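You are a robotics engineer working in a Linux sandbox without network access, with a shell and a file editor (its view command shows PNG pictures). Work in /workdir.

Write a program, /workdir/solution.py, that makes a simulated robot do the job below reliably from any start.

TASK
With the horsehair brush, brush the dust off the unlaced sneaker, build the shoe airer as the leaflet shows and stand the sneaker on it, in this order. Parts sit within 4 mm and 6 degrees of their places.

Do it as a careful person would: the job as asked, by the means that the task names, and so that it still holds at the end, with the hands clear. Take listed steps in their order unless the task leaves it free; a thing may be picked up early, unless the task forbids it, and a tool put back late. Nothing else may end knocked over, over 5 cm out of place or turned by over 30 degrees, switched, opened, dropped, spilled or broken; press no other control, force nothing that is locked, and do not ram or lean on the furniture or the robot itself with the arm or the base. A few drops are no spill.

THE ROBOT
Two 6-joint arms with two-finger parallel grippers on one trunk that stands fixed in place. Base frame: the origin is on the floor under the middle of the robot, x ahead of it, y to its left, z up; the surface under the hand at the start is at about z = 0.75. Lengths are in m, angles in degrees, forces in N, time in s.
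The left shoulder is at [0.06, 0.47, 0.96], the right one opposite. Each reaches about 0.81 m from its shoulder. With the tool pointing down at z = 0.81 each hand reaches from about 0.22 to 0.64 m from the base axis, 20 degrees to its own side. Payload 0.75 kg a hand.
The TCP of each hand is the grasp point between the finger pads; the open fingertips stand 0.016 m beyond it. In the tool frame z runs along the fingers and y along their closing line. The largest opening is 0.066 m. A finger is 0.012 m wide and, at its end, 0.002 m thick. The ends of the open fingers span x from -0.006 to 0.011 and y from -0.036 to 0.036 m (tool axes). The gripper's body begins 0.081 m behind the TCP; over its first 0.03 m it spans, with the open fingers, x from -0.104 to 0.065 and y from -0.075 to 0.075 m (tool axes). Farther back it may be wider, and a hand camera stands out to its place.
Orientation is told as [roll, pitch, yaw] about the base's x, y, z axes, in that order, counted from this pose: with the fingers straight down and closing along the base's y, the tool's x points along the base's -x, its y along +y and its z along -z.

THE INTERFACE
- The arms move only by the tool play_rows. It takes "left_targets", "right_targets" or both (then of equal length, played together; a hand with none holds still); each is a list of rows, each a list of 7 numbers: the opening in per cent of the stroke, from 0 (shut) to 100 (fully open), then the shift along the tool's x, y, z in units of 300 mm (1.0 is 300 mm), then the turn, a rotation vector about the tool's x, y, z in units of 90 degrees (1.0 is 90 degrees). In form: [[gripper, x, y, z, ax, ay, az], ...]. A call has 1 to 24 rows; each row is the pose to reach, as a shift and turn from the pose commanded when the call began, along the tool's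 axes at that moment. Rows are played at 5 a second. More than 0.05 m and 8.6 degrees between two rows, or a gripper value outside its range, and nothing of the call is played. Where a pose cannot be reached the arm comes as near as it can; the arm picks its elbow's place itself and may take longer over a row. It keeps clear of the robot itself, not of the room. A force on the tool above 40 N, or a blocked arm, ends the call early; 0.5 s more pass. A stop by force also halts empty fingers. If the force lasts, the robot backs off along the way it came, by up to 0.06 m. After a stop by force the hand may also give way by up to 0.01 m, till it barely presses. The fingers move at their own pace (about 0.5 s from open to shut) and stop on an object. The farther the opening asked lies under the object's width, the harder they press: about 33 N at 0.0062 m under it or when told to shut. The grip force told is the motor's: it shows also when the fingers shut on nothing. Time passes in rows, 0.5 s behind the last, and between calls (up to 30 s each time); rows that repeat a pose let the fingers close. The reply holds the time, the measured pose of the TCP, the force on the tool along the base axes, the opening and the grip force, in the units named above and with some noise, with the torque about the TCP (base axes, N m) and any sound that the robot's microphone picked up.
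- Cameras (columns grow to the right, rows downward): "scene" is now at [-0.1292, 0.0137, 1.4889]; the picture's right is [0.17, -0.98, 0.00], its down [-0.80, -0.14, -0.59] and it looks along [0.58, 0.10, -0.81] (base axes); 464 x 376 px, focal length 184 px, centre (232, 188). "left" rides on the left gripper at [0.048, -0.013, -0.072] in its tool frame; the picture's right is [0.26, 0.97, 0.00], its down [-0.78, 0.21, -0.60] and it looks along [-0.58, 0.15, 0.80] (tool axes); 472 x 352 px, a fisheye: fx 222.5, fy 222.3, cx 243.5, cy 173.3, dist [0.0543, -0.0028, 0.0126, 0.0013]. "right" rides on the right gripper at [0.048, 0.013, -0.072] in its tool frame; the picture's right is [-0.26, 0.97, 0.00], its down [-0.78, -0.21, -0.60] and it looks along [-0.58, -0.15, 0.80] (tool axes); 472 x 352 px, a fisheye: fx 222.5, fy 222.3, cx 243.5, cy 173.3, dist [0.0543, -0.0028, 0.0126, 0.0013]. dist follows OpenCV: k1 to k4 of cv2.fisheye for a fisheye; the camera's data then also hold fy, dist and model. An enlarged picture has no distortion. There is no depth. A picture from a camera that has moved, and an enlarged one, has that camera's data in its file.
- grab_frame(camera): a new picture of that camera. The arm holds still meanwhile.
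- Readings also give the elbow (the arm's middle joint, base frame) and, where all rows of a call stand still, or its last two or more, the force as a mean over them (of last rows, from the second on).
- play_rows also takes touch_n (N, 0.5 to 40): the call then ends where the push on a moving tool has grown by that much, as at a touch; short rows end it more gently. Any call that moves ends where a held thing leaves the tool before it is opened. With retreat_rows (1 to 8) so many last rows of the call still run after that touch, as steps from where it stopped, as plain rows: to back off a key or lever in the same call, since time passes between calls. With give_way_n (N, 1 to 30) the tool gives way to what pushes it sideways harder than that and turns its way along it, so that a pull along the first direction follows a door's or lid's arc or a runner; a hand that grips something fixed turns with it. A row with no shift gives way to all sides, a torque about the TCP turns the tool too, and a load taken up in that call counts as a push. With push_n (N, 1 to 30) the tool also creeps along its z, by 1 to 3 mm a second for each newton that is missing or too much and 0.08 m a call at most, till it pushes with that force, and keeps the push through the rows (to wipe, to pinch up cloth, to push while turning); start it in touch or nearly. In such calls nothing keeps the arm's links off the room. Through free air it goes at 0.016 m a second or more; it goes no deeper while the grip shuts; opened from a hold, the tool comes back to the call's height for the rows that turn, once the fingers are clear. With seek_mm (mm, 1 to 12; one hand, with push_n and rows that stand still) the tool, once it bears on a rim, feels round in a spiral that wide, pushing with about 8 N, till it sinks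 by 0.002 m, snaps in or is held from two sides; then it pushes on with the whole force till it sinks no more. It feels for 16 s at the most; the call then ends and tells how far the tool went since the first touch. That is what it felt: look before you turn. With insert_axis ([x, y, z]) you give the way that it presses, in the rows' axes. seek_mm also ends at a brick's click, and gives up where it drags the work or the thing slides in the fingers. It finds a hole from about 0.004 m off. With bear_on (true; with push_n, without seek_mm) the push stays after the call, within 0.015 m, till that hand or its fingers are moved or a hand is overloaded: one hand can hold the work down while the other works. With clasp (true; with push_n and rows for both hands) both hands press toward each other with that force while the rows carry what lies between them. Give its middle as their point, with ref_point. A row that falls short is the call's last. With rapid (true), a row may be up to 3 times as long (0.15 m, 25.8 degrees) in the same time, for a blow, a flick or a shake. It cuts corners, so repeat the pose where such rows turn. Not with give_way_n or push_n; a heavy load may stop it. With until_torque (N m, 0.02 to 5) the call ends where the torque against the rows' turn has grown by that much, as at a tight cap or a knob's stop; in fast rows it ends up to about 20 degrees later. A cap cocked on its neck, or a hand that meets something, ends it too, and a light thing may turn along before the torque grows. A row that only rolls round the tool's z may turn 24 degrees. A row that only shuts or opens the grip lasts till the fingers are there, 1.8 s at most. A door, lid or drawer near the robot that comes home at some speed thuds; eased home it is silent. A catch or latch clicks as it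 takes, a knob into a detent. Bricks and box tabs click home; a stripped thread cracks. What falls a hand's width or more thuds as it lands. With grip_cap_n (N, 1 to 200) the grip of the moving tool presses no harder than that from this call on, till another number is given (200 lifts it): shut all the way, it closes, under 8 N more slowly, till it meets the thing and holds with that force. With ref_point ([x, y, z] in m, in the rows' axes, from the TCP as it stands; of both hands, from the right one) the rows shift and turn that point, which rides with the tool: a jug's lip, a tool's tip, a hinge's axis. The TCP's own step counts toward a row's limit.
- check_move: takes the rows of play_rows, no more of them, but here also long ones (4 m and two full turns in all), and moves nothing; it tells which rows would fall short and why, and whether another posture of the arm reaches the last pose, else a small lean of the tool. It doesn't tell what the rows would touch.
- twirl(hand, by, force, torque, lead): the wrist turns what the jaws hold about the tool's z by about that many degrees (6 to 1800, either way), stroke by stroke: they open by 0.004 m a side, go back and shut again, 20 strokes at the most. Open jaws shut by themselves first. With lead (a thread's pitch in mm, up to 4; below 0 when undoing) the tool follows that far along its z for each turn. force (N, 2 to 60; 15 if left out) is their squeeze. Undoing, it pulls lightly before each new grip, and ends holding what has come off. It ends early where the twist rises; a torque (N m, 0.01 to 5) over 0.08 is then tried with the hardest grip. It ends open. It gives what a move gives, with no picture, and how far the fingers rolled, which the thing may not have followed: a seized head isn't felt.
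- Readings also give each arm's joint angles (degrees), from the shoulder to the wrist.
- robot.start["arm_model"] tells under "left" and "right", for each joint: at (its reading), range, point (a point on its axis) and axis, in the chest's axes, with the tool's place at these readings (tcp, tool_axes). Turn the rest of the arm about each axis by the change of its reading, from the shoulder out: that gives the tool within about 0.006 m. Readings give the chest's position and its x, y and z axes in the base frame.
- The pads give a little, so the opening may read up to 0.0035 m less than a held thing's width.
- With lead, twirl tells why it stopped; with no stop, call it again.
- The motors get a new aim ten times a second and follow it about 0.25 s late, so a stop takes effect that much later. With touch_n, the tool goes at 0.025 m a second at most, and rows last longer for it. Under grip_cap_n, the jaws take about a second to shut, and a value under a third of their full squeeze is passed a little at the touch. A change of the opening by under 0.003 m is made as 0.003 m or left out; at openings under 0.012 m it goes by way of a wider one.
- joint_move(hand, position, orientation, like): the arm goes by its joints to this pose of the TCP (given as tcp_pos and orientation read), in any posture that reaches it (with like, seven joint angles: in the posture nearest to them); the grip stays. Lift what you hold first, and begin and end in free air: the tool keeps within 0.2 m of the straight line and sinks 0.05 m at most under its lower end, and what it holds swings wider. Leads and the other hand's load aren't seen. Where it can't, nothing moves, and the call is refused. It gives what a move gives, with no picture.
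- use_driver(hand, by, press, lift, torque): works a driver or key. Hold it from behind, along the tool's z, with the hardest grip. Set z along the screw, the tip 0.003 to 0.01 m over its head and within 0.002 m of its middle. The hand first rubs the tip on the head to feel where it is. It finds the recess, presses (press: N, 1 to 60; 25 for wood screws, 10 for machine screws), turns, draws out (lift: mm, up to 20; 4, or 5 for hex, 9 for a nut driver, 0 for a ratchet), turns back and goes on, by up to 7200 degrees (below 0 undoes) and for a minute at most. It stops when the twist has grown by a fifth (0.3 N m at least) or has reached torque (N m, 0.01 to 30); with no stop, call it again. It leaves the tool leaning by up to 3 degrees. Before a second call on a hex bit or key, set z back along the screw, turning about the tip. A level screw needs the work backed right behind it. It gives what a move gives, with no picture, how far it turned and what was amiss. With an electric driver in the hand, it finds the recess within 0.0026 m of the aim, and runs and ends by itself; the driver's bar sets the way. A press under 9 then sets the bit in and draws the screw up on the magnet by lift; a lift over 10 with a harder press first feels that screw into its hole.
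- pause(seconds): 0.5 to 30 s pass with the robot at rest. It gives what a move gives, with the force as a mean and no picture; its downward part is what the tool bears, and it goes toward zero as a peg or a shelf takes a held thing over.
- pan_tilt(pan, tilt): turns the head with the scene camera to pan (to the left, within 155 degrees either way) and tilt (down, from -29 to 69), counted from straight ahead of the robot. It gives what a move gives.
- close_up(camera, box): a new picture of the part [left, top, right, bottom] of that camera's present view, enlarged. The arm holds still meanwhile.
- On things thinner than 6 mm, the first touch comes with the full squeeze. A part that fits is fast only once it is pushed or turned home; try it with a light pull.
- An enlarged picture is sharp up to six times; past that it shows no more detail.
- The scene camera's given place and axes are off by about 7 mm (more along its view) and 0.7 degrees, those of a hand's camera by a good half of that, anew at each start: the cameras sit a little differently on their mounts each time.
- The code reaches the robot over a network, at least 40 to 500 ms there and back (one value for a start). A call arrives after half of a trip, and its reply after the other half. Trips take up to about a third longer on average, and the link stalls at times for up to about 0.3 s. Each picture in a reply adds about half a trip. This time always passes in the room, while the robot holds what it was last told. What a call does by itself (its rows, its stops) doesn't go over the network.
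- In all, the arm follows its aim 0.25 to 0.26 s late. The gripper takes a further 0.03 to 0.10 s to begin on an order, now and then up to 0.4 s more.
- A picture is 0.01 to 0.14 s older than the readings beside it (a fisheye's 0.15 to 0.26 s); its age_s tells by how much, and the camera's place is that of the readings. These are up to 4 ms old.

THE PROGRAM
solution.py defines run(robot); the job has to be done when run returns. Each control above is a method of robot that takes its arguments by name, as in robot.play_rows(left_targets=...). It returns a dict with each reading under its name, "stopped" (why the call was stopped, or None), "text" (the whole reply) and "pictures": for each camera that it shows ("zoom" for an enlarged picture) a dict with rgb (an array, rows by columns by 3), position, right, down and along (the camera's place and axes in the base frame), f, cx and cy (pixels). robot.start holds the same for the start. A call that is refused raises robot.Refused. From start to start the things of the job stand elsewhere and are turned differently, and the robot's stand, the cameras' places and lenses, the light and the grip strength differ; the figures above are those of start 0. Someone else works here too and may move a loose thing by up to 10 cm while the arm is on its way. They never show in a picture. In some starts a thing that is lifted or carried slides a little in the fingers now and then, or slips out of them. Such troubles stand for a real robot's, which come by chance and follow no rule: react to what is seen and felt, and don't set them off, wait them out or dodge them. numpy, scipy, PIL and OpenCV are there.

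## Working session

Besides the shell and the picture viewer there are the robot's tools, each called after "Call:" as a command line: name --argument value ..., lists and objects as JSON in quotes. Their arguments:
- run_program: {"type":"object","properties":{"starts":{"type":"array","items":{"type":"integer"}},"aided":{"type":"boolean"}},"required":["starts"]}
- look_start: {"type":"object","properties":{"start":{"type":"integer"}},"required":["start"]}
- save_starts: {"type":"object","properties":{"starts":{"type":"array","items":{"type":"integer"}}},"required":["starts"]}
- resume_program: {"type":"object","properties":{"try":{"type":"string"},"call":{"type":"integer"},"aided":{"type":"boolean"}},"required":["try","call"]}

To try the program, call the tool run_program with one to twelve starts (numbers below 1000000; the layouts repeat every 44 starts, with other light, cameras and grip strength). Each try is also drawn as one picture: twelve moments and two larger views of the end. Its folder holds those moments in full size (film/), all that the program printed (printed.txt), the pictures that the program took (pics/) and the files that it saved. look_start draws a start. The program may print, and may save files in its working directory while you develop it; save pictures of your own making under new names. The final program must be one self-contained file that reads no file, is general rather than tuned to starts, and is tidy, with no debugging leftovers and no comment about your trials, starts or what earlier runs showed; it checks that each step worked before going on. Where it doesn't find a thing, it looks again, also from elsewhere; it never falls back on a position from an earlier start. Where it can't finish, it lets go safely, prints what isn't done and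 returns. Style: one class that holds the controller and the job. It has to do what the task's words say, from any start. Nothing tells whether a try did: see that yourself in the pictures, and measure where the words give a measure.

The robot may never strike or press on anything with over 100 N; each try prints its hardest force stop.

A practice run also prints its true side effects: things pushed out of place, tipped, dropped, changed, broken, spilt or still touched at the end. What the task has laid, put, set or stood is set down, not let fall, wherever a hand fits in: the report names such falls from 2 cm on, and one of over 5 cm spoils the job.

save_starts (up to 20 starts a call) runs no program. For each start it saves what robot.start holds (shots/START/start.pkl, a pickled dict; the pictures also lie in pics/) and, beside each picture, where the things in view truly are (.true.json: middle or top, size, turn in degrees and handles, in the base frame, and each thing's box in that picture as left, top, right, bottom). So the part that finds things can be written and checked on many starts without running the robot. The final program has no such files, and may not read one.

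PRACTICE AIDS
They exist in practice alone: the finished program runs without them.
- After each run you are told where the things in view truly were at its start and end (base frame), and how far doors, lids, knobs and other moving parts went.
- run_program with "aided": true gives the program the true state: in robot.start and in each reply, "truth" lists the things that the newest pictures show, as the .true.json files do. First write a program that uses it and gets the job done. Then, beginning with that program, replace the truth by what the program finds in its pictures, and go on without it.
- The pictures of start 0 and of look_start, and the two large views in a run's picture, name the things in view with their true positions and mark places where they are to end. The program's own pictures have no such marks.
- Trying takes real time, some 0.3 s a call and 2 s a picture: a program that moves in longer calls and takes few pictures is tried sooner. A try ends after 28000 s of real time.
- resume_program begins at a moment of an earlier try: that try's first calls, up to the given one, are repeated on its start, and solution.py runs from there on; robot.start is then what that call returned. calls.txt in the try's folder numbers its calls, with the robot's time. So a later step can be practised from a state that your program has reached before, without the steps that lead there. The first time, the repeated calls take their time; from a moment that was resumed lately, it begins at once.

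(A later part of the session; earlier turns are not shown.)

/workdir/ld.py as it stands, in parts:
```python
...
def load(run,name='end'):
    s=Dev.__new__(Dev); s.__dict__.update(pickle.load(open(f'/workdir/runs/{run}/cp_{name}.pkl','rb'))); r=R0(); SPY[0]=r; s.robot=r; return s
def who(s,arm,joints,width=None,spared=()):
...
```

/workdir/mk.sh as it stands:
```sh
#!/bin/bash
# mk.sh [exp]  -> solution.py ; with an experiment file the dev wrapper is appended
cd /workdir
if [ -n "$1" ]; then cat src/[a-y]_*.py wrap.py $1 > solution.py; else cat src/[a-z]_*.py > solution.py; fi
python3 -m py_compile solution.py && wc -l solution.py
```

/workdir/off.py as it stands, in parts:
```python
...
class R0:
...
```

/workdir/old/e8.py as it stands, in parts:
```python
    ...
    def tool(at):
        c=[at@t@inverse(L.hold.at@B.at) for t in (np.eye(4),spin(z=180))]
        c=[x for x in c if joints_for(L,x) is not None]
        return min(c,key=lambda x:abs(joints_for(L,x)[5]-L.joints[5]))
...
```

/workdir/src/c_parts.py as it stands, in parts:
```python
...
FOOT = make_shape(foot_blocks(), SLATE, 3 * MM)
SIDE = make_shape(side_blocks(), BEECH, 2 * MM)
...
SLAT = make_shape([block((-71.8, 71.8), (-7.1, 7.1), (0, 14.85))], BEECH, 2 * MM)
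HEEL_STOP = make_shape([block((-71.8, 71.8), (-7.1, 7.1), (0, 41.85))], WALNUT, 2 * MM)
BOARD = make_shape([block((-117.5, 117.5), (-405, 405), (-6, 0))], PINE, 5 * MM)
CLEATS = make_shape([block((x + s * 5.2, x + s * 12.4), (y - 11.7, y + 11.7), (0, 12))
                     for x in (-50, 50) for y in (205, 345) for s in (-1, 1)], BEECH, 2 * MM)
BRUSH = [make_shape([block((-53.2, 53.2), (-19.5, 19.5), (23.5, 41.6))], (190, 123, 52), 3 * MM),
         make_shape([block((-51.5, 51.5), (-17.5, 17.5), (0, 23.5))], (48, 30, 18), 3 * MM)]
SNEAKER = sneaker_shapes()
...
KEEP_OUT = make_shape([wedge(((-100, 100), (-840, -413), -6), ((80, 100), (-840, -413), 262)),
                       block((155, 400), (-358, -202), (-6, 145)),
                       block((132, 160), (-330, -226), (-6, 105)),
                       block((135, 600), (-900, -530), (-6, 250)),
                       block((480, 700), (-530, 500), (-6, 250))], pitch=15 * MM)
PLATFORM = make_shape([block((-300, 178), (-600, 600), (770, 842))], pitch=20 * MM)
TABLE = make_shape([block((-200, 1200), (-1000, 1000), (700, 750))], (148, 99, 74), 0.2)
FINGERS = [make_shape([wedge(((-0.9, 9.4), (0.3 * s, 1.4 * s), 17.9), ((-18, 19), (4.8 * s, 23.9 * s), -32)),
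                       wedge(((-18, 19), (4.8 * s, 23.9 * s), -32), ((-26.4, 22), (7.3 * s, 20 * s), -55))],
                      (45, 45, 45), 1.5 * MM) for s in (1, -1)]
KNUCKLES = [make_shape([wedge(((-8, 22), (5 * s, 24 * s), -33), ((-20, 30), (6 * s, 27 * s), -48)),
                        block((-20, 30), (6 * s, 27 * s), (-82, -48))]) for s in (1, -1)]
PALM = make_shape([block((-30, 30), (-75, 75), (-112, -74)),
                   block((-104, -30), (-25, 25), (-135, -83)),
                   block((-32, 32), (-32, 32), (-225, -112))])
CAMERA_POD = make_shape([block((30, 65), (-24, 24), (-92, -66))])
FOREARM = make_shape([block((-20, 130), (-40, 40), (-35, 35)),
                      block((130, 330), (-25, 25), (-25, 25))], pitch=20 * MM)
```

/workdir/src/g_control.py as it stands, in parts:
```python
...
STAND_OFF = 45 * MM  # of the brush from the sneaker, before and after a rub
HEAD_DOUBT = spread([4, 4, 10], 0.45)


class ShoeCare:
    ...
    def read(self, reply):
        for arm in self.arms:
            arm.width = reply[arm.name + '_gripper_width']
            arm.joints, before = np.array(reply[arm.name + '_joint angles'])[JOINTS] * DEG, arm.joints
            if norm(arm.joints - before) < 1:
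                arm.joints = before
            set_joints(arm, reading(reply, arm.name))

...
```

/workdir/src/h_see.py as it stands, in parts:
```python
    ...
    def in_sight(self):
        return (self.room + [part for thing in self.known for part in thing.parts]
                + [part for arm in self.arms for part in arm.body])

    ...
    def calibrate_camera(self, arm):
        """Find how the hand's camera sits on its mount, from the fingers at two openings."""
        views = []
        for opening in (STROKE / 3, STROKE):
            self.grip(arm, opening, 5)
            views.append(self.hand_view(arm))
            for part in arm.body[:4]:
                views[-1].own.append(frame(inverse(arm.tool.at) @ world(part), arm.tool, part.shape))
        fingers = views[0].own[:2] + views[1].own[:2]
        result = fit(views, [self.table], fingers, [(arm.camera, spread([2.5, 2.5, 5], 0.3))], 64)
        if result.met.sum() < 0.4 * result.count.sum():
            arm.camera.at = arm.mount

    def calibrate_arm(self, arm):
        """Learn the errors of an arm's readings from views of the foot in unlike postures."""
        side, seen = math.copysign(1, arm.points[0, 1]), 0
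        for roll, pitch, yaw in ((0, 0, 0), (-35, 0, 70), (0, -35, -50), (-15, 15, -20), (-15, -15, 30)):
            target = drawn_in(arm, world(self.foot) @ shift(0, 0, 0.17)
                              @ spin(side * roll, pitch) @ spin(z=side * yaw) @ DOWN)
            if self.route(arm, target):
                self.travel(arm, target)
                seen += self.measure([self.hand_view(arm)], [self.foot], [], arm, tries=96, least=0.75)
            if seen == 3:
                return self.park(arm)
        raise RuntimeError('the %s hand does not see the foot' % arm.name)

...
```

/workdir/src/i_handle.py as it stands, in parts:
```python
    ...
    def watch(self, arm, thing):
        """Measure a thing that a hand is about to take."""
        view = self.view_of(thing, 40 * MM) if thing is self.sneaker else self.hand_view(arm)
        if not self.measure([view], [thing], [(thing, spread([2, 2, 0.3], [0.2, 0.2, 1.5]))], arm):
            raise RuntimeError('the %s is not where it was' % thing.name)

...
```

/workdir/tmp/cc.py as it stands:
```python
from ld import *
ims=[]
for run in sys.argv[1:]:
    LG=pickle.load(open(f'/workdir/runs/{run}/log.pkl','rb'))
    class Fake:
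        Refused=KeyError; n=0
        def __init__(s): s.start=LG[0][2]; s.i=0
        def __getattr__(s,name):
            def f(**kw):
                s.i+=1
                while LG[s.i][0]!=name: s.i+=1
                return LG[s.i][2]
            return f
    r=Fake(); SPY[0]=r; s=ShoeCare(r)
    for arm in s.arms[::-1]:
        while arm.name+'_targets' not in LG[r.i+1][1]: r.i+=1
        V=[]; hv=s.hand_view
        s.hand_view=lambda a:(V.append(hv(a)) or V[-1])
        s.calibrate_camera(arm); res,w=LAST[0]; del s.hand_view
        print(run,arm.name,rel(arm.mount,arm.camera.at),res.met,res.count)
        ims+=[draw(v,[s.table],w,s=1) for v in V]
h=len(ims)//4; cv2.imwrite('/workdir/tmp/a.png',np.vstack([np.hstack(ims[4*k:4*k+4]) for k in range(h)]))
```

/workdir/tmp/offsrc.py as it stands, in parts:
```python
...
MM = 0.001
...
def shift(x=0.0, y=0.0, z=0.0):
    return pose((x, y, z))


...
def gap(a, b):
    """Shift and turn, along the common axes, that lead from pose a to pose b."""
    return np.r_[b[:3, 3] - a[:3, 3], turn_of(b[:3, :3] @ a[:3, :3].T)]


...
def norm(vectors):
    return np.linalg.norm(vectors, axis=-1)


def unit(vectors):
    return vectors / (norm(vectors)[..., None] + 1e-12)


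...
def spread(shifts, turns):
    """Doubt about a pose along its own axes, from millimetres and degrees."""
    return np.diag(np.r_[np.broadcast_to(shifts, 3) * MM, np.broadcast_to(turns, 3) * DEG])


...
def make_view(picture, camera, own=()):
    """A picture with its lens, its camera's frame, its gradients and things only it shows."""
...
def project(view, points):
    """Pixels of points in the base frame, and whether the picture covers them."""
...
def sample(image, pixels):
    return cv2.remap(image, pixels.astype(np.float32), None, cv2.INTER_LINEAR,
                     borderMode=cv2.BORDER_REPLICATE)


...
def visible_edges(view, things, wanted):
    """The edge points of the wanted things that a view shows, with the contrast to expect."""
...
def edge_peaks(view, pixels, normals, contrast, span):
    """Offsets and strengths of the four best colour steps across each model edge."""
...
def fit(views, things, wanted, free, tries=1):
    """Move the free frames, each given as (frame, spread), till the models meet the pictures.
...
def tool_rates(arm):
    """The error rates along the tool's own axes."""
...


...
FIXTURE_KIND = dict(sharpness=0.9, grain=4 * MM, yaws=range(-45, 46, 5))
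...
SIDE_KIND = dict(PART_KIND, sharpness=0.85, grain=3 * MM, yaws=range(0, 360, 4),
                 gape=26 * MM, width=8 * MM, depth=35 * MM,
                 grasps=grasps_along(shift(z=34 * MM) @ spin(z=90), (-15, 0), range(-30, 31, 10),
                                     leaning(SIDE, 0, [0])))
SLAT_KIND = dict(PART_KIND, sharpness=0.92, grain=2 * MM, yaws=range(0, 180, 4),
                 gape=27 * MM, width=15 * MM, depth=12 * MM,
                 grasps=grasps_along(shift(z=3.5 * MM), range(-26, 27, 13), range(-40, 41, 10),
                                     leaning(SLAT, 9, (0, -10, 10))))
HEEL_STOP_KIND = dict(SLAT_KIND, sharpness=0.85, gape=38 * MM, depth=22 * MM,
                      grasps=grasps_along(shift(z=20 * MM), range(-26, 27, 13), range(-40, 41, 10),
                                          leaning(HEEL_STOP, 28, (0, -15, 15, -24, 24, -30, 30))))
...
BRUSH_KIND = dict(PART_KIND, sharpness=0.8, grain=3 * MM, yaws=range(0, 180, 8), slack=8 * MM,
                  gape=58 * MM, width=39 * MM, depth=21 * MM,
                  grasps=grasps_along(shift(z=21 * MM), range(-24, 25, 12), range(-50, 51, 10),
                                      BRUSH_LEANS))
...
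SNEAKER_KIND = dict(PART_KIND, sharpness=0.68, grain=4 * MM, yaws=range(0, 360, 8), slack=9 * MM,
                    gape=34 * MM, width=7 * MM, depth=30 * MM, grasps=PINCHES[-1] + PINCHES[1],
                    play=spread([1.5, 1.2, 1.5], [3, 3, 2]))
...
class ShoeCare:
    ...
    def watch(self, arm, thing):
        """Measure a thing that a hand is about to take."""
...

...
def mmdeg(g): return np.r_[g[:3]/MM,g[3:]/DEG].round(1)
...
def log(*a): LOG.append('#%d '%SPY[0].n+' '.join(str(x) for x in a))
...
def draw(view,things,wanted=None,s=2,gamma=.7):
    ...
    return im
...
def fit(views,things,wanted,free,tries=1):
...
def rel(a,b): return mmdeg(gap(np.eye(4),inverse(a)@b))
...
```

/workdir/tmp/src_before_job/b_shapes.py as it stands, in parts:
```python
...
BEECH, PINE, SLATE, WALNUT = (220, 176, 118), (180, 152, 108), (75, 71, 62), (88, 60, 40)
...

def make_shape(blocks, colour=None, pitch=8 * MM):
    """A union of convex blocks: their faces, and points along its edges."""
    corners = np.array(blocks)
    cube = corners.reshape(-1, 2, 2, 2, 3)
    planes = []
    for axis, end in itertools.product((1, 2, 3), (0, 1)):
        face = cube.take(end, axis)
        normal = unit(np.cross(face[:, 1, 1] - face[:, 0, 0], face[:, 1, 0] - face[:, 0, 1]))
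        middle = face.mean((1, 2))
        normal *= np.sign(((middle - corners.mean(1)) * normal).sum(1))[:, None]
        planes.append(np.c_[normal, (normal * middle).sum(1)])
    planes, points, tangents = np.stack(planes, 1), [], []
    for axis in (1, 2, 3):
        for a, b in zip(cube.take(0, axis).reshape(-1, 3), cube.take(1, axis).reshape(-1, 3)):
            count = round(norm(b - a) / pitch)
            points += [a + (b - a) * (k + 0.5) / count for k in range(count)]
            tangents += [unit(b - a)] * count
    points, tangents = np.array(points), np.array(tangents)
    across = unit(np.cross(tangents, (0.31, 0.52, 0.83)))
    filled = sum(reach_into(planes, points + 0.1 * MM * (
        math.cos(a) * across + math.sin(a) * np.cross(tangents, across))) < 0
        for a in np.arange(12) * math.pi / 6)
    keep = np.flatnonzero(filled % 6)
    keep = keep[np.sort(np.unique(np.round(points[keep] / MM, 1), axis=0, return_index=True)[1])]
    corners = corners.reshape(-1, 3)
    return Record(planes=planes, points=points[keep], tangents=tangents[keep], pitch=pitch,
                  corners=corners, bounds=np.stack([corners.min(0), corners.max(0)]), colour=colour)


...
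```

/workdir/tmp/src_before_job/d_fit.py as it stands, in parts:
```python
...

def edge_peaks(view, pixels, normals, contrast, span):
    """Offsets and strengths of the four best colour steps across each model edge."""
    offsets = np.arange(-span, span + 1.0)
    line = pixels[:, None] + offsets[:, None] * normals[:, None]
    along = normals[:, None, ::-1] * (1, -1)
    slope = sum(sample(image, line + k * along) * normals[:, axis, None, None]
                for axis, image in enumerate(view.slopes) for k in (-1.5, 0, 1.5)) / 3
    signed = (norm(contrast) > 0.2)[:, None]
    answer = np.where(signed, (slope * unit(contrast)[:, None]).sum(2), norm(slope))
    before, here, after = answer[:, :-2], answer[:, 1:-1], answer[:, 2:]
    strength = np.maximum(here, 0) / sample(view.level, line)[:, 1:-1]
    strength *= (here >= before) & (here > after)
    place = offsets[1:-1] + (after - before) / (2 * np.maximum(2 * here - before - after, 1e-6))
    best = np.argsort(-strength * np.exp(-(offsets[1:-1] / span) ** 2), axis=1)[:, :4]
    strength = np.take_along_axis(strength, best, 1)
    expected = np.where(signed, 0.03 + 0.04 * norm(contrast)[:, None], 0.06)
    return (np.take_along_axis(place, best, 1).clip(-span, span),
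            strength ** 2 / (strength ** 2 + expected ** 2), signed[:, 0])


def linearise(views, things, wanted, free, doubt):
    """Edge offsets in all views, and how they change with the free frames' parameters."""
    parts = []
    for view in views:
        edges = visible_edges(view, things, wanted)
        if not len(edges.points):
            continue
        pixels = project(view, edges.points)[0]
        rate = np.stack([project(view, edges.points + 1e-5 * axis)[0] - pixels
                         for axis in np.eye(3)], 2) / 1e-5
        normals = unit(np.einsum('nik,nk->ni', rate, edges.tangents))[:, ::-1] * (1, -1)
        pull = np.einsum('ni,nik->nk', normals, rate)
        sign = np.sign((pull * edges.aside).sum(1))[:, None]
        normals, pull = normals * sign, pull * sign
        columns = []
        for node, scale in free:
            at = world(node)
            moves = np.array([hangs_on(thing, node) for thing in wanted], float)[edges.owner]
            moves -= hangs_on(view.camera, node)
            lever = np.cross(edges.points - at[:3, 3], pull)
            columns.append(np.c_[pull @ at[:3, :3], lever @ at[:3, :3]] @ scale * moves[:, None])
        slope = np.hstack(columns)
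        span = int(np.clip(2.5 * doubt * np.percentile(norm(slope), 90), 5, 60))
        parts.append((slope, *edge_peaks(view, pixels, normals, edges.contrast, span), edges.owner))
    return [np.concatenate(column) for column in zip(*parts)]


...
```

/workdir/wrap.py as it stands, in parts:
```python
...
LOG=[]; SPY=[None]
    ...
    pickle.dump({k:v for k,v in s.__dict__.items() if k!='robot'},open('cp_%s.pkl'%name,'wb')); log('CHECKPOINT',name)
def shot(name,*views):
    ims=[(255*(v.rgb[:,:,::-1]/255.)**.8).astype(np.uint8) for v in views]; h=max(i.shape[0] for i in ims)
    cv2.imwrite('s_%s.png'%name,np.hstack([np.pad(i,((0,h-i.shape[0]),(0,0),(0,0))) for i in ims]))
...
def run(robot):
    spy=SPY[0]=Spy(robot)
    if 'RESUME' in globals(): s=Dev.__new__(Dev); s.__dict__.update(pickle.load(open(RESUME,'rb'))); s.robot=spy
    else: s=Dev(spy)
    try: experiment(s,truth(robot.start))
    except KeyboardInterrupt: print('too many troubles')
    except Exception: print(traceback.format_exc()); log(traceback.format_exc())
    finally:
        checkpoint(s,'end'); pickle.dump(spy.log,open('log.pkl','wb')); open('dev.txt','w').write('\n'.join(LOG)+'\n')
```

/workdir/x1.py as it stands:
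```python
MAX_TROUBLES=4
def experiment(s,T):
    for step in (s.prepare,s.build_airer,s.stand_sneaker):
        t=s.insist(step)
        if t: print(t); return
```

```bash
cd /workdir && python3 - <<'E'
p='src/h_see.py'; s=open(p).read()
a=s.index("        result = fit(views, [self.table], fingers"); b=s.index("    def calibrate_arm")
s=s[:a]+'''        fits = []
        for x, y in ((0, 0), (0, 4), (0, -4), (4, 0), (-4, 0)):
            arm.camera.at = arm.mount @ shift(x * MM, y * MM)
            for tries in (64, 1):
                result = fit(views, [self.table], fingers, [(arm.camera, MOUNT_DOUBT)], tries)
            fits.append((result.met.sum() / max(result.count.sum(), 20), arm.camera.at))
        share, arm.camera.at = max(fits, key=lambda pair: pair[0])
        if share < 0.6:
            raise RuntimeError('the %s camera does not show its fingers' % arm.name)

'''+s[b:]
open(p,'w').write(s)
p='src/g_control.py'; s=open(p).read()
s=s.replace("HEAD_DOUBT = spread([4, 4, 10], 0.45)","HEAD_DOUBT = spread([4, 4, 10], 0.45)\nMOUNT_DOUBT = spread([2.5, 2.5, 5], 0.3)")
open(p,'w').write(s)
E
./py tmp/cc.py 025_start44 025_start56 025_start47 025_start63
cat > tmp/t.py <<'E'
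from ld import *
s=load('025_start56','t1'); s.robot.log=[]; LG=pickle.load(open('/workdir/runs/025_start56/log.pkl','rb')); arm=s.arms[0]; t=s.heel_stop
v=make_view(LG[82][2]['pictures']['left'],arm.camera); ims=[]
for sc,tries in ((1,24),(2,96)):
    h=t.at,arm.tool.at
    rates=tool_rates(arm); free=[(t,sc*spread([2,2,.3],[.2,.2,1.5])),(arm.tool,sc*np.linalg.cholesky(rates@arm.doubt@rates.T))]
    print(mmdeg(np.sqrt(np.diag(rates@arm.doubt@rates.T))))
    wanted=[p for o in s.known for p in o.parts]+arm.fingers
    r=fit([v],s.in_sight(),wanted,free,tries); print(r.met,r.count,r.support,rel(h[0],t.at),mmdeg(gap(h[1],arm.tool.at))); ims.append(draw(v,s.in_sight(),wanted,s=3)[:620,600:]); t.at,arm.tool.at=h
cv2.imwrite('/workdir/tmp/a.png',np.hstack(ims))
E
./py tmp/t.py
```

```text
025_start44 right [ 1.3 -7.8 -2.9  0.4  0.3  0.2] [ 2. 22. 24. 20.] [19. 50. 50. 51.]
025_start44 left [ 4.4  0.  -0.   0.5 -0.2 -0.2] [52. 15. 52. 50.] [52. 20. 53. 53.]
025_start56 right [ 1.1 -2.6  7.7 -0.   0.3  0. ] [16. 56. 60. 45.] [21. 62. 63. 57.]
025_start56 left [ 0.4 -1.3 -2.   0.3 -0.3 -0. ] [50. 13. 52. 45.] [51. 20. 53. 51.]
025_start47 right [ 5.2 -2.4 -0.5 -0.3  0.5  0. ] [17. 47. 45. 47.] [24. 52. 51. 51.]
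025_start47 left [-2.4 -0.8 -6.3  0.  -0.5  0.3] [52. 18. 51. 51.] [53. 19. 54. 55.]
025_start63 right [-5.2 -2.4  4.1  0.1 -0.3 -0.1] [29. 51. 54. 52.] [32. 58. 57. 54.]
025_start63 left [-6.2 -2.5 -1.6  0.3 -0.3  0.1] [49. 26. 52. 48.] [55. 30. 53. 54.]
[1.6 2.2 2.3 0.4 0.4 0.4]
[31.  0.  0.  0.  0. 15.  0. 59.  1. 44. 16.  0.  0.  0.  0.  0.  0.  0. 27.  0.] [34.  0.  0.  0.  0. 15.  0. 59.  1. 44. 65.  0.  0.  0.  0.  0.  0.  0. 55.  0.] 0.1952401270522373 [-0.2 -0.1 -0.   0.   0.  -0.1] [ 1.8  0.1  8.  -0.5 -0.4  0.4]
[1.6 2.2 2.3 0.4 0.4 0.4]
[ 3.  0.  0.  0.  0. 15.  0. 59.  1. 44.  2.  0.  0.  0.  0.  0.  0.  0. 33.  0.] [ 5.  0.  0.  0.  0. 15.  0. 59.  1. 44. 36.  0.  0.  0.  0.  0.  0.  0. 55.  0.] 0.10761913172104386 [ 0.2 -9.7 -0.   0.1  0.  -0.2] [ 1.7  0.3  8.1 -0.6 -0.5  0.4]
```

View /workdir/tmp/a.png

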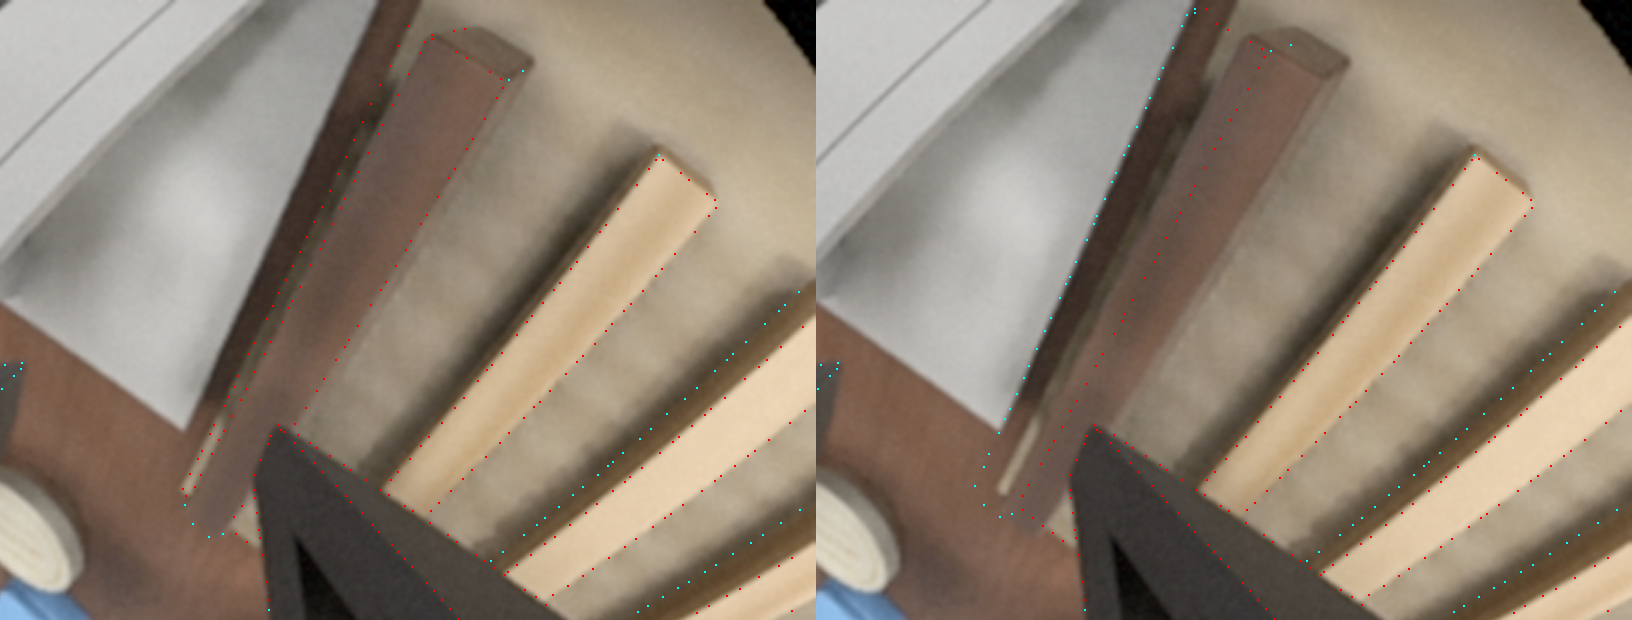

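```bash
cd /workdir && sed -i 's/MOUNT_DOUBT = spread(\[2.5, 2.5, 5\], 0.3)/MOUNT_DOUBT = spread([3, 3, 5], 0.3)/' src/g_control.py && cat > tmp/t.py <<'E'
from ld import *
LG=pickle.load(open('/workdir/runs/025_start56/log.pkl','rb'))
for cp,n in (('t1',82),('t3',118)):
  s=load('025_start56',cp); s.robot.log=[]; arm=s.arms[0]; t=s.heel_stop
  v=make_view(LG[n][2]['pictures']['left'],arm.camera)
  rates=tool_rates(arm); free=[(t,spread([2,2,.3],[.2,.2,1.5])),(arm.tool,np.linalg.cholesky(rates@arm.doubt@rates.T))]
  wanted=[p for o in s.known for p in o.parts]+arm.fingers
  r=fit([v],s.in_sight(),wanted,free,24); h=t.at
  for dy in (0,.03,.06+.0215):
    t.at=h@shift(0,dy*np.sign(h[1,1])); e=visible_edges(v,s.in_sight(),[t]); px=project(v,e.points)[0]; nr=unit(project(v,e.points+e.aside)[0]-px)
    pl,st,sg=edge_peaks(v,px,nr,e.contrast,5); ex=(0.03+0.04*norm(e.contrast))[:,None]; raw=ex*np.sqrt(st/(1-st)); m=(raw*(abs(pl)<1.3)).max(1)[sg]; m2=(raw*(abs(pl)<2.3)).max(1)[sg]
    print(n,dy,np.percentile(m,[10,25,50,75,90]).round(3)*100,np.percentile(m2,[10,25,50,75,90]).round(3)*100,np.median(ex))
    if dy==0:
        L=np.log(cv2.GaussianBlur(v.rgb,(0,0),1)+10); ins=sample(L,(px+nr*4*(2*e.side[:,None]-1))[None])[0]; out=sample(L,(px-nr*4*(2*e.side[:,None]-1))[None])[0]
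        print(np.exp(ins[sg][::8]).round().astype(int).tolist(),np.exp(out[sg][::8]).round().astype(int).tolist())
E
./py tmp/t.py
```

```text
82 0 [ 0.   0.   0.   0.  14.2] [ 0.   0.   0.   0.7 14.2] 0.047443106836133855
[[80, 62, 53], [79, 63, 55], [77, 59, 48], [87, 66, 55], [97, 71, 57], [95, 70, 56], [92, 68, 53], [82, 66, 57], [80, 62, 53]] [[95, 83, 68], [44, 38, 30], [55, 47, 36], [65, 55, 44], [108, 91, 75], [114, 96, 79], [121, 103, 86], [140, 123, 98], [97, 86, 69]]
82 0.03 [0. 0. 0. 0. 0.] [0. 0. 0. 0. 0.] 0.04744429635516688
82 0.08149999999999999 [ 0.   0.   0.  15.  19.1] [ 0.   0.   0.3 16.6 19.1] 0.07528719663911021
118 0 [ 0.   0.   0.   5.  15.8] [ 0.   0.   0.   5.  15.8] 0.07528719642248749
[[79, 61, 52], [78, 61, 54], [77, 58, 47], [82, 63, 53], [94, 70, 56], [92, 69, 55], [95, 69, 55], [80, 63, 55], [79, 61, 52]] [[93, 83, 67], [46, 39, 30], [51, 44, 34], [68, 58, 46], [112, 96, 79], [111, 96, 78], [128, 110, 91], [141, 122, 97], [93, 82, 66]]
118 0.03 [0. 0. 0. 0. 0.] [0. 0. 0. 0. 0.] 0.04744658191539507
118 0.08149999999999999 [ 0.   0.   0.  16.2 18. ] [ 0.   0.   0.3 16.2 18. ] 0.07528719642248749
```

```bash
cd /workdir && python3 - <<'E'
p='src/b_shapes.py'; s=open(p).read()
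s=s.replace('''def make_shape(blocks, colour=None, pitch=8 * MM):
    """A union of convex blocks: their faces, and points along its edges."""''','''def make_shape(blocks, colour=None, pitch=8 * MM, glossy=False):
    """A union of convex blocks: their faces, and points along its edges."""''')
s=s.replace('''                  corners=corners, bounds=np.stack([corners.min(0), corners.max(0)]), colour=colour)''','''                  corners=corners, bounds=np.stack([corners.min(0), corners.max(0)]),
                  colour=colour, glossy=glossy)''')
open(p,'w').write(s)
p='src/c_parts.py'; s=open(p).read()
s=s.replace("(0, 41.85))], WALNUT, 2 * MM)","(0, 41.85))], WALNUT, 2 * MM, glossy=True)")
open(p,'w').write(s)
p='src/d_fit.py'; s=open(p).read()
s=s.replace('''def edge_peaks(view, pixels, normals, contrast, span):
    """Offsets and strengths of the four best colour steps across each model edge."""''','''def edge_peaks(view, pixels, normals, contrast, glossy, span):
    """Offsets and strengths of the four best colour steps across each model edge. At a glossy
    thing the step may also go the other way."""''')
s=s.replace('''    before, here, after = answer''','''    answer[glossy] = np.maximum(answer, 0.7 * norm(slope))[glossy]
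    before, here, after = answer''')
s=s.replace('''        parts.append((slope, *edge_peaks(view, pixels, normals, edges.contrast, span), edges.owner))''','''        glossy = np.array([thing.shape.glossy for thing in wanted])[edges.owner]
        peaks = edge_peaks(view, pixels, normals, edges.contrast, glossy, span)
        parts.append((slope, *peaks, edges.owner))''')
open(p,'w').write(s)
p='ld.py'; s=open(p).read()
s=s.replace("r=R0(); SPY[0]=r; s.robot=r; return s","r=R0(); SPY[0]=r; s.robot=r; r.log=[]; renew(s); return s")
open(p,'w').write(s)
p='wrap.py'; s=open(p).read()
s=s.replace("def shot(",'''def renew(s):
    """give a checkpoint's things the present shapes and kinds"""
    for ts,shapes,kind in (([s.board],[BOARD,CLEATS],FIXTURE_KIND),([s.foot],[FOOT],FIXTURE_KIND),(s.sides,[SIDE],SIDE_KIND),([s.heel_stop],[HEEL_STOP],HEEL_STOP_KIND),(s.slats,[SLAT],SLAT_KIND),([s.brush],BRUSH,BRUSH_KIND),([s.sneaker],SNEAKER,SNEAKER_KIND)):
        for t in ts:
            t.__dict__.update(kind)
            for p,sh in zip(t.parts,shapes): p.shape=sh
    for p,sh in zip(s.room,(TABLE,PLATFORM,KEEP_OUT)): p.shape=sh
    for a in s.arms:
        for p,sh in zip(a.body+[a.pod],FINGERS+KNUCKLES+[PALM,FOREARM,CAMERA_POD]): p.shape=sh
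    s.shunned=[]
def shot(''')
s=s.replace("s.robot=spy\n","s.robot=spy; renew(s)\n")
open(p,'w').write(s)
E
cat > tmp/t.py <<'E'
from ld import *
import os; os.chdir('/workdir/tmp')
LG=pickle.load(open('/workdir/runs/025_start56/log.pkl','rb'))
for cp,n in (('t1',82),('t2',100),('t3',118),('t4',136)):
  for dy in (0,.03):
    s=load('025_start56',cp); arm=s.arms[0]; t=s.heel_stop; t.at=shift(0,dy)@t.at
    s.hand_view=lambda a:make_view(LG[n][2]['pictures']['left'],arm.camera)
    try: s.watch(arm,t)
    except RuntimeError: pass
print('\n'.join(LOG))
E
./py tmp/t.py | cut -c1-200; rm -f tmp/m0*.jpg; grep -n "CHECKPOINT t1" runs/025_start*/dev.txt
```

```text
#0  m heel stop OK 61/66 s0.89 (318 -204 756.1 y0.2)  tool[ 1.7 -0.   7.7 -0.4 -0.5  0.4] heel stop[-0.4  0.   0.1 -0.   0.  -0.2] 0.3s
#0  m heel stop BAD 25/56 s0.45 (318 -174 756.0 y0.3)  tool[ 0.  0.  0. -0.  0. -0.] heel stop[0. 0. 0. 0. 0. 0.] 0.2s
#0  m heel stop OK 67/70 s0.90 (318 -204 756.1 y0.2)  tool[ 1.8 -0.2  7.4 -0.4 -0.5  0.4] heel stop[-0.4 -0.   0.1 -0.   0.  -0.2] 0.2s
#0  m heel stop BAD 24/60 s0.31 (318 -174 756.0 y0.3)  tool[ 0.  0.  0.  0.  0. -0.] heel stop[0. 0. 0. 0. 0. 0.] 0.2s
#0  m heel stop OK 58/65 s0.88 (318 -204 756.1 y0.2)  tool[ 1.4  0.5  5.8 -0.2 -0.4  0.5] heel stop[-0.4 -0.1  0.1 -0.   0.  -0.1] 0.2s
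#0  m heel stop BAD 23/54 s0.36 (318 -174 756.0 y0.3)  tool[ 0.  0.  0.  0.  0. -0.] heel stop[0. 0. 0. 0. 0. 0.] 0.2s
#0  m heel stop OK 69/75 s0.90 (318 -204 756.1 y0.1)  tool[ 2.1  0.1  8.5 -0.5 -0.5  0.3] heel stop[-0.5 -0.2  0.1 -0.   0.  -0.3] 0.3s
#0  m heel stop BAD 27/61 s0.46 (318 -174 756.0 y0.3)  tool[ 0.  0.  0. -0. -0. -0.] heel stop[0. 0. 0. 0. 0. 0.] 0.2s
runs/025_start44/dev.txt:56:#84 CHECKPOINT t1
runs/025_start47/dev.txt:50:#79 CHECKPOINT t1
runs/025_start56/dev.txt:51:#82 CHECKPOINT t1
runs/025_start63/dev.txt:50:#79 CHECKPOINT t1
```

```bash
cd /workdir && sed -i 's/\[(thing, spread(\[2, 2, 0.3\], \[0.2, 0.2, 1.5\]))\], arm):/[(thing, spread([2, 2, 0.3], [0.2, 0.2, 1.5]))], arm, least=0.68):/' src/i_handle.py && ./mk.sh x1.py
```

```text
1687 solution.py
```

Call:
run_program --starts '[91,100,105,88]' --aided true

```text
start 91: the program ran to its end; ended at 1508 s after 554 calls; force stops 0; side effects: none; picture: runs/026_start91/film.png
truly, at the start (base frame, m): horsehair brush middle [0.49, -0.107, 0.771], turned -72.0 degrees; unlaced sneaker middle [0.524, 0.118, 0.814], turned -86.0 degrees; notched airer side middle [0.265, 0.26, 0.794], turned -90.0 degrees; notched airer side middle [0.365, 0.26, 0.794], turned -90.0 degrees; heel stop middle [0.315, -0.4, 0.777], turned -90.0 degrees; airer slat middle [0.315, -0.357, 0.763], turned -90.0 degrees; airer slat middle [0.304, -0.314, 0.763], turned -94.0 degrees; airer slat middle [0.315, -0.271, 0.763], turned -90.0 degrees; airer slat middle [0.315, -0.228, 0.763], turned -90.0 degrees; airer slat middle [0.315, -0.185, 0.763], turned -90.0 degrees; airer foot middle [0.315, -0.015, 0.765], turned -90.0 degrees; airer parts board middle [0.315, -0.015,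 0.759], turned -90.0 degrees; shoe stacker middle [0.591, -0.295, 0.824], turned -92.0 degrees; laced sneaker middle [0.582, -0.293, 0.805], turned 6.0 degrees; small spray bottle trigger middle [0.475, -0.615, 0.93], turned to -0.0 degrees (shut 0.0, open 20.0); tin lid middle [0.53, -0.485, 0.767], turned -80.0 degrees
truly, at the end (base frame, m): horsehair brush middle [0.49, -0.107, 0.771], turned -72.0 degrees; unlaced sneaker middle [0.524, 0.118, 0.814], turned -86.0 degrees; notched airer side middle [0.258, -0.014, 0.798], turned -90.0 degrees; notched airer side middle [0.374, -0.014, 0.798], turned -90.0 degrees; heel stop middle [0.317, 0.096, 0.816], turned -90.0 degrees; airer slat middle [0.315, -0.357, 0.763], turned -90.0 degrees; airer slat middle [0.304, -0.314, 0.763], turned -94.0 degrees; airer slat middle [0.321, -0.124, 0.833], turned -90.0 degrees; airer slat middle [0.317, 0.008, 0.814], turned -90.0 degrees; airer slat middle [0.316, 0.052, 0.808], turned -90.0 degrees; small spray bottle trigger middle [0.475, -0.615, 0.93], turned to -0.0 degrees (shut 0.0, open 20.0); leaflet middle [0.31, -0.64, 0.883], turned -90.0 degrees; small spray bottle middle [0.505, -0.61, 0.862], turned 10.0 degrees; tin lid middle [0.53, -0.485, 0.767], turned -80.0 degrees; polish tin middle [0.53, -0.485, 0.759], turned -80.0 degrees
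truly, parts that move: small spray bottle trigger turns from 0 (shut) to 20 (open) degrees: -0 at the start, -0 to -0 on the way, -0 at the end
too many troubles

start 100: the program ran to its end; ended at 2334 s after 799 calls; force stops 0; side effects: none; picture: runs/026_start100/film.png
truly, at the start (base frame, m): horsehair brush middle [0.505, 0.12, 0.771], turned -106.0 degrees; unlaced sneaker middle [0.533, 0.345, 0.814], turned 97.0 degrees; notched airer side middle [0.265, 0.46, 0.794], turned -90.0 degrees; notched airer side middle [0.365, 0.46, 0.794], turned -90.0 degrees; heel stop middle [0.315, -0.2, 0.777], turned -90.0 degrees; airer slat middle [0.315, -0.157, 0.763], turned -90.0 degrees; airer slat middle [0.315, -0.114, 0.763], turned -90.0 degrees; airer slat middle [0.315, -0.071, 0.763], turned -90.0 degrees; airer slat middle [0.315, -0.028, 0.763], turned -90.0 degrees; airer slat middle [0.315, 0.015, 0.763], turned -90.0 degrees; shoe stacker middle [0.591, -0.095, 0.824], turned -92.0 degrees; airer foot middle [0.315, 0.185, 0.765], turned -90.0 degrees; airer parts board middle [0.315, 0.185, 0.759], turned -90.0 degrees; laced sneaker middle [0.582, -0.093, 0.805], turned 6.0 degrees; tin lid middle [0.53, -0.285, 0.767], turned -80.0 degrees; microfibre cloth middle [0.67, 0.053, 0.762], its own corners [[0.602, -0.001, 0.757], [0.682, 0.115, 0.768], [0.786, 0.076, 0.752], [0.646, 0.141, 0.768]], 44% lying open
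truly, at the end (base frame, m): horsehair brush middle [0.505, 0.12, 0.771], turned -106.0 degrees; unlaced sneaker middle [0.324, 0.163, 0.893], turned -88.0 degrees; notched airer side middle [0.258, 0.183, 0.798], turned -90.0 degrees; notched airer side middle [0.374, 0.183, 0.798], turned -90.0 degrees; heel stop middle [0.317, 0.295, 0.816], turned -90.0 degrees; airer slat middle [0.315, 0.073, 0.833], turned -90.0 degrees; airer slat middle [0.319, 0.161, 0.821], turned -90.0 degrees; airer slat middle [0.318, 0.206, 0.815], turned -90.0 degrees; airer slat middle [0.317, 0.249, 0.808], turned -90.0 degrees; small spray bottle trigger middle [0.475, -0.415, 0.93], turned to -0.0 degrees (shut 0.0, open 20.0); leaflet middle [0.31, -0.44, 0.883], turned -90.0 degrees; small spray bottle middle [0.505, -0.41, 0.862], turned 10.0 degrees
truly, parts that move: small spray bottle trigger turns from 0 (shut) to 20 (open) degrees: -0 at the start, -0 to -0 on the way, -0 at the end; shoe dryer switch turns from -8 (shut) to 8 (open) degrees: -8 at the start, -8 to -8 on the way, -8 at the end
too many troubles

start 105: the program ran to its end; ended at 414 s after 203 calls; force stops 0; side effects: none; picture: runs/026_start105/film.png
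truly, at the start (base frame, m): horsehair brush middle [0.587, -0.017, 0.771], turned -86.0 degrees; unlaced sneaker middle [0.651, 0.27, 0.814], turned 89.0 degrees; notched airer side middle [0.365, 0.36, 0.794], turned -90.0 degrees; notched airer side middle [0.465, 0.36, 0.794], turned -90.0 degrees; heel stop middle [0.415, -0.3, 0.777], turned -90.0 degrees; airer slat middle [0.415, -0.257, 0.763], turned -90.0 degrees; airer slat middle [0.415, -0.214, 0.763], turned -90.0 degrees; airer slat middle [0.415, -0.171, 0.763], turned -90.0 degrees; airer slat middle [0.415, -0.128, 0.763], turned -90.0 degrees; airer slat middle [0.415, -0.085, 0.763], turned -90.0 degrees; airer foot middle [0.415, 0.085, 0.765], turned -90.0 degrees; airer parts board middle [0.415, 0.085, 0.759], turned -90.0 degrees; shoe stacker middle [0.691, -0.195, 0.824], turned -92.0 degrees; laced sneaker middle [0.682, -0.193, 0.805], turned 6.0 degrees; leaflet middle [0.41, -0.54, 0.883], turned -90.0 degrees
truly, at the end (base frame, m): horsehair brush middle [0.587, -0.017, 0.771], turned -86.0 degrees; unlaced sneaker middle [0.651, 0.27, 0.814], turned 89.0 degrees; notched airer side middle [0.357, 0.085, 0.798], turned -90.0 degrees; notched airer side middle [0.473, 0.085, 0.798], turned -90.0 degrees; heel stop middle [0.414, 0.194, 0.816], turned -90.0 degrees; airer slat middle [0.415, -0.257, 0.763], turned -90.0 degrees; airer slat middle [0.415, -0.214, 0.763], turned -90.0 degrees; airer slat middle [0.415, -0.171, 0.763], turned -90.0 degrees; airer slat middle [0.415, -0.128, 0.763], turned -90.0 degrees; airer slat middle [0.42, 0.018, 0.827], turned -90.0 degrees; airer foot middle [0.415, 0.085, 0.765], turned -90.0 degrees; airer parts board middle [0.415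, 0.085, 0.759], turned -90.0 degrees; leaflet middle [0.41, -0.54, 0.883], turned -90.0 degrees; microfibre cloth middle [0.77, -0.047, 0.762], its own corners [[0.702, -0.101, 0.757], [0.782, 0.015, 0.768], [0.886, -0.024, 0.752], [0.746, 0.041, 0.768]], 44% lying open; shoe stacker middle [0.691, -0.195, 0.824], turned -92.0 degrees; laced sneaker middle [0.682, -0.193, 0.805], turned 6.0 degrees
truly, parts that move: small spray bottle trigger turns from 0 (shut) to 20 (open) degrees: -0 at the start, -0 to -0 on the way, -0 at the end
too many troubles

start 88: the program ran to its end; ended at 478 s after 210 calls; force stops 0; side effects: none; picture: runs/026_start88/film.png
truly, at the start (base frame, m): horsehair brush middle [0.508, -0.012, 0.771], turned -96.0 degrees; unlaced sneaker middle [0.512, 0.236, 0.814], turned -89.0 degrees; notched airer side middle [0.265, 0.36, 0.794], turned -90.0 degrees; notched airer side middle [0.365, 0.36, 0.794], turned -90.0 degrees; heel stop middle [0.392, -0.296, 0.777], turned -89.0 degrees; airer slat middle [0.315, -0.257, 0.763], turned -90.0 degrees; airer slat middle [0.416, -0.153, 0.763], turned 174.0 degrees; airer slat middle [0.303, -0.199, 0.763], turned -75.0 degrees; airer slat middle [0.315, -0.128, 0.763], turned -90.0 degrees; airer slat middle [0.315, -0.085, 0.763], turned -90.0 degrees; shoe stacker middle [0.591, -0.195, 0.824], turned -92.0 degrees; airer foot middle [0.315, 0.085, 0.765], turned -90.0 degrees; airer parts board middle [0.315, 0.085, 0.759], turned -90.0 degrees; laced sneaker middle [0.582, -0.193, 0.805], turned 6.0 degrees; tin lid middle [0.53, -0.385, 0.767], turned -80.0 degrees; small spray bottle middle [0.505, -0.51, 0.862], turned 10.0 degrees
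truly, at the end (base frame, m): horsehair brush middle [0.508, -0.012, 0.771], turned -96.0 degrees; unlaced sneaker middle [0.512, 0.236, 0.814], turned -89.0 degrees; notched airer side middle [0.257, 0.085, 0.798], turned -90.0 degrees; notched airer side middle [0.373, 0.085, 0.798], turned -90.0 degrees; heel stop middle [0.316, 0.195, 0.816], turned -90.0 degrees; airer slat middle [0.315, -0.257, 0.763], turned -90.0 degrees; airer slat middle [0.416, -0.153, 0.763], turned 174.0 degrees; airer slat middle [0.303, -0.199, 0.763], turned -75.0 degrees; airer slat middle [0.318, 0.107, 0.814], turned -90.0 degrees; airer slat middle [0.317, 0.151, 0.808], turned -90.0 degrees; small spray bottle trigger middle [0.475, -0.515, 0.93], turned to -0.0 degrees (shut 0.0, open 20.0); leaflet middle [0.31, -0.54, 0.883], turned -90.0 degrees; small spray bottle middle [0.505, -0.51, 0.862], turned 10.0 degrees; tin lid middle [0.53, -0.385, 0.767], turned -80.0 degrees
truly, parts that move: small spray bottle trigger turns from 0 (shut) to 20 (open) degrees: -0 at the start, -0 to -0 on the way, -0 at the end; shoe dryer switch turns from -8 (shut) to 8 (open) degrees: -8 at the start, -8 to -8 on the way, -8 at the end
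too many troubles
```

```bash
cd /workdir; cat > ev <<'E'
#!/bin/bash
# ev run [from [to]] : events of a run
awk -v a=${2:-0} -v b=${3:-99999} '{n=substr($1,2)+0; if(n>=a&&n<=b)print}' /workdir/runs/$1/dev.txt | grep -E "${G:-PICK|PUT|RELEASED|TROUBLE|FIND|STOP|CLEAN}" | sed -E 's/RuntimeError//; s/  +/ /g; s/\[ /[/g; s/ \]/]/g; s/-0\.( |\])/0\1/g; s/([0-9])\.( |\])/\1\2/g' | cut -c1-${W:-170}
E
chmod +x ev; for k in 105 88; do echo == $k; ./ev 026_start$k 78; done
```

```text
== 105
#78 RELEASED side off [0.7 -0.7 0 0 0 0.2] misplaced [1.1 0.7 0] TRUE(-57 -1 798 y-90 t0) err(-0.3 0.3 0.9) t=163
#79 PICK heel stop right cost 14.0 grasp [-25 0 39 0 -10 0] lean -24 t=163
#86 PUT heel stop right (-0 -67 62.6 y0.1)
#99 RELEASED heel stop off [1.3 0.8 0 0 0 0.1] misplaced [1.3 0.9 0] TRUE(1 -66 840 y-90 t0) err(0.3 0.2 -0.5) t=214
#99 PICK heel stop left cost 1.1 grasp [1 0 39 0 -10 0] lean 0 t=214
#106 PUT heel stop left (-0 109 38.3 y0.1)
#119 RELEASED heel stop off [-0.3 -0.2 0 0 0 -0.3] misplaced [0.3 0.6 0] TRUE(0 109 816 y-90 t0) err(-0.4 0.2 -0.8) t=248
#120 PICK slat right cost 9.6 grasp [1 0 23 0 -10 0] lean 0 t=248
#127 PUT slat right (0 -67 62.6 y0.1)
#149 FIND slat
#153 RELEASED slat off [97 84.3 -62.6 0 0 -89.8] misplaced [175.7 163.1 62.6] TRUE(5 -67 827 y-90 t0) err(91.8 85.0 -63.6) t=320
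#153 PICK slat left cost 15.7 grasp [-25 0 23 0 -10 0] lean -10 t=320
#155 TROUBLE ('the slat is not where it was') watch<pick<pick<carry<bring<install<build_airer t=346
#169 PICK slat left cost 17.2 grasp [-25 0 23 0 -10 0] lean -10 t=352
#171 TROUBLE ('the slat is not where it was') watch<pick<pick<carry<bring<install<build_airer t=370
#185 PICK slat left cost 17.5 grasp [-20 0 21 -16 0 179] lean -10 t=376
#187 TROUBLE ('the slat is not where it was') watch<pick<pick<carry<bring<install<build_airer t=392
#201 PICK slat left cost 18.2 grasp [-33 0 21 -16 0 179] lean -10 t=398
#203 TROUBLE ('the slat is not where it was') watch<pick<pick<carry<bring<install<build_airer t=414
== 88
#78 RELEASED side off [0 -0.6 0 0 0 0.1] misplaced [0.2 0.6 0] TRUE(-58 -1 798 y-90 t0) err(-0.0 0.5 0.9) t=166
#79 PICK heel stop right cost 15.7 grasp [-7 0 38 -16 0 179] lean -30 t=166
#89 PUT heel stop right (-0 -66 62.6 y0.1)
#103 RELEASED heel stop off [2.2 0.4 0 0 0 -0.5] misplaced [2.2 1 0] TRUE(2 -66 840 y-90 t0) err(0.2 -0.1 -0.5) t=234
#103 PICK heel stop left cost 0.9 grasp [4 0 38 0 0 0] lean 0 t=234
#110 PUT heel stop left (0 110 38.3 y0.1)
#123 RELEASED heel stop off [0.5 0.6 0 0 0 0.1] misplaced [0.5 0.6 0] TRUE(0 111 816 y-90 t0) err(0.3 -0.9 -0.8) t=269
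#124 PICK slat left cost 8.0 grasp [-9 0 21 0 0 0] lean -10 t=269
#133 PUT slat left (-0 66 44.4 y0.1)
#146 RELEASED slat off [1.3 -0.2 0 0 0 0] misplaced [1.3 0.2 0] TRUE(2 66 808 y-90 t0) err(-0.7 -0.7 -0.2) t=311
#147 PICK slat right cost 6.0 grasp [-18 0 24 0 -30 0] lean 0 t=311
#154 PUT slat right (0 22 50.4 y0.1)
#167 RELEASED slat off [1.7 0.8 0 0 0 0.1] misplaced [1.7 1 0] TRUE(3 22 814 y-90 t0) err(-1.4 0.4 -0.1) t=354
#168 TROUBLE ('no hand can take the slat where it is to go') carry<shelve<bring<install<build_airer t=354
#179 FIND sneaker
#182 TROUBLE ('no hand can take the slat where it is to go') carry<shelve<bring<install<build_airer t=354
#195 TROUBLE ('no hand can take the slat where it is to go') carry<shelve<bring<install<build_airer t=354
#206 FIND sneaker
#210 TROUBLE ('no hand can take the slat where it is to go') carry<shelve<bring<install<build_airer t=354
```

```bash
cd /workdir && echo == 91; G="RELEASED|TROUBLE|FIND|STOP|PICK" W=150 ./ev 026_start91 78 | head -70
```

```text
== 91
#78 RELEASED side off [-0.3 -0.5 0 0 0 0] misplaced [0.4 0.5 0] TRUE(-58 -1 798 y-90 t0) err(-0.3 0.4 0.9) t=170
#79 PICK heel stop right cost 15.8 grasp [-2 0 40 0 -20 0] lean -30 t=170
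#100 RELEASED heel stop off [1.5 0.9 0 0 0 0] misplaced [1.5 0.9 0] TRUE(2 110 816 y-90 t0) err(-0.8 0.5 -0.8) t=218
#101 PICK slat right cost 6.5 grasp [-9 0 21 0 0 0] lean 0 t=218
#121 RELEASED slat off [-0.1 0.6 0 0 0 -0.3] misplaced [0.1 0.9 0] TRUE(1 66 808 y-90 t0) err(-1.2 0.2 -0.2) t=262
#122 PICK slat right cost 1.9 grasp [4 0 21 0 0 0] lean 0 t=262
#142 RELEASED slat off [1.4 0.2 0 0 0 -0.2] misplaced [1.4 0.5 0] TRUE(2 22 814 y-90 t0) err(-0.7 -0.2 -0.1) t=299
#143 PICK slat right cost 1.9 grasp [4 0 21 0 0 0] lean 0 t=299
#163 RELEASED slat off [3.1 0.5 0 0 0 0] misplaced [3.1 0.6 0] TRUE(3 -22 821 y-90 t0) err(0.1 0.1 -1.1) t=335
#164 PICK slat right cost 1.6 grasp [4 0 21 0 0 0] lean 0 t=335
#235 TROUBLE ('the slat does not go into its place') put<put<carry<bring<install<build_airer t=431
#266 FIND slat
#267 RELEASED slat off [98.4 115.8 -68.6 0 0 -90] misplaced [177.3 194.7 68.6] TRUE(1 22 814 y-90 t0) err(97.3 -16.1 -50.6) t=471
#270 FIND side
#329 FIND slat
#381 FIND side
#432 TROUBLE ('the side was not found') find<find<refresh<bring<install<build_airer t=1083
#442 FIND side
#493 TROUBLE ('the side was not found') find<find<refresh<bring<install<build_airer t=1290
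#503 FIND side
#554 TROUBLE ('the side was not found') find<find<refresh<bring<install<build_airer t=1508
```

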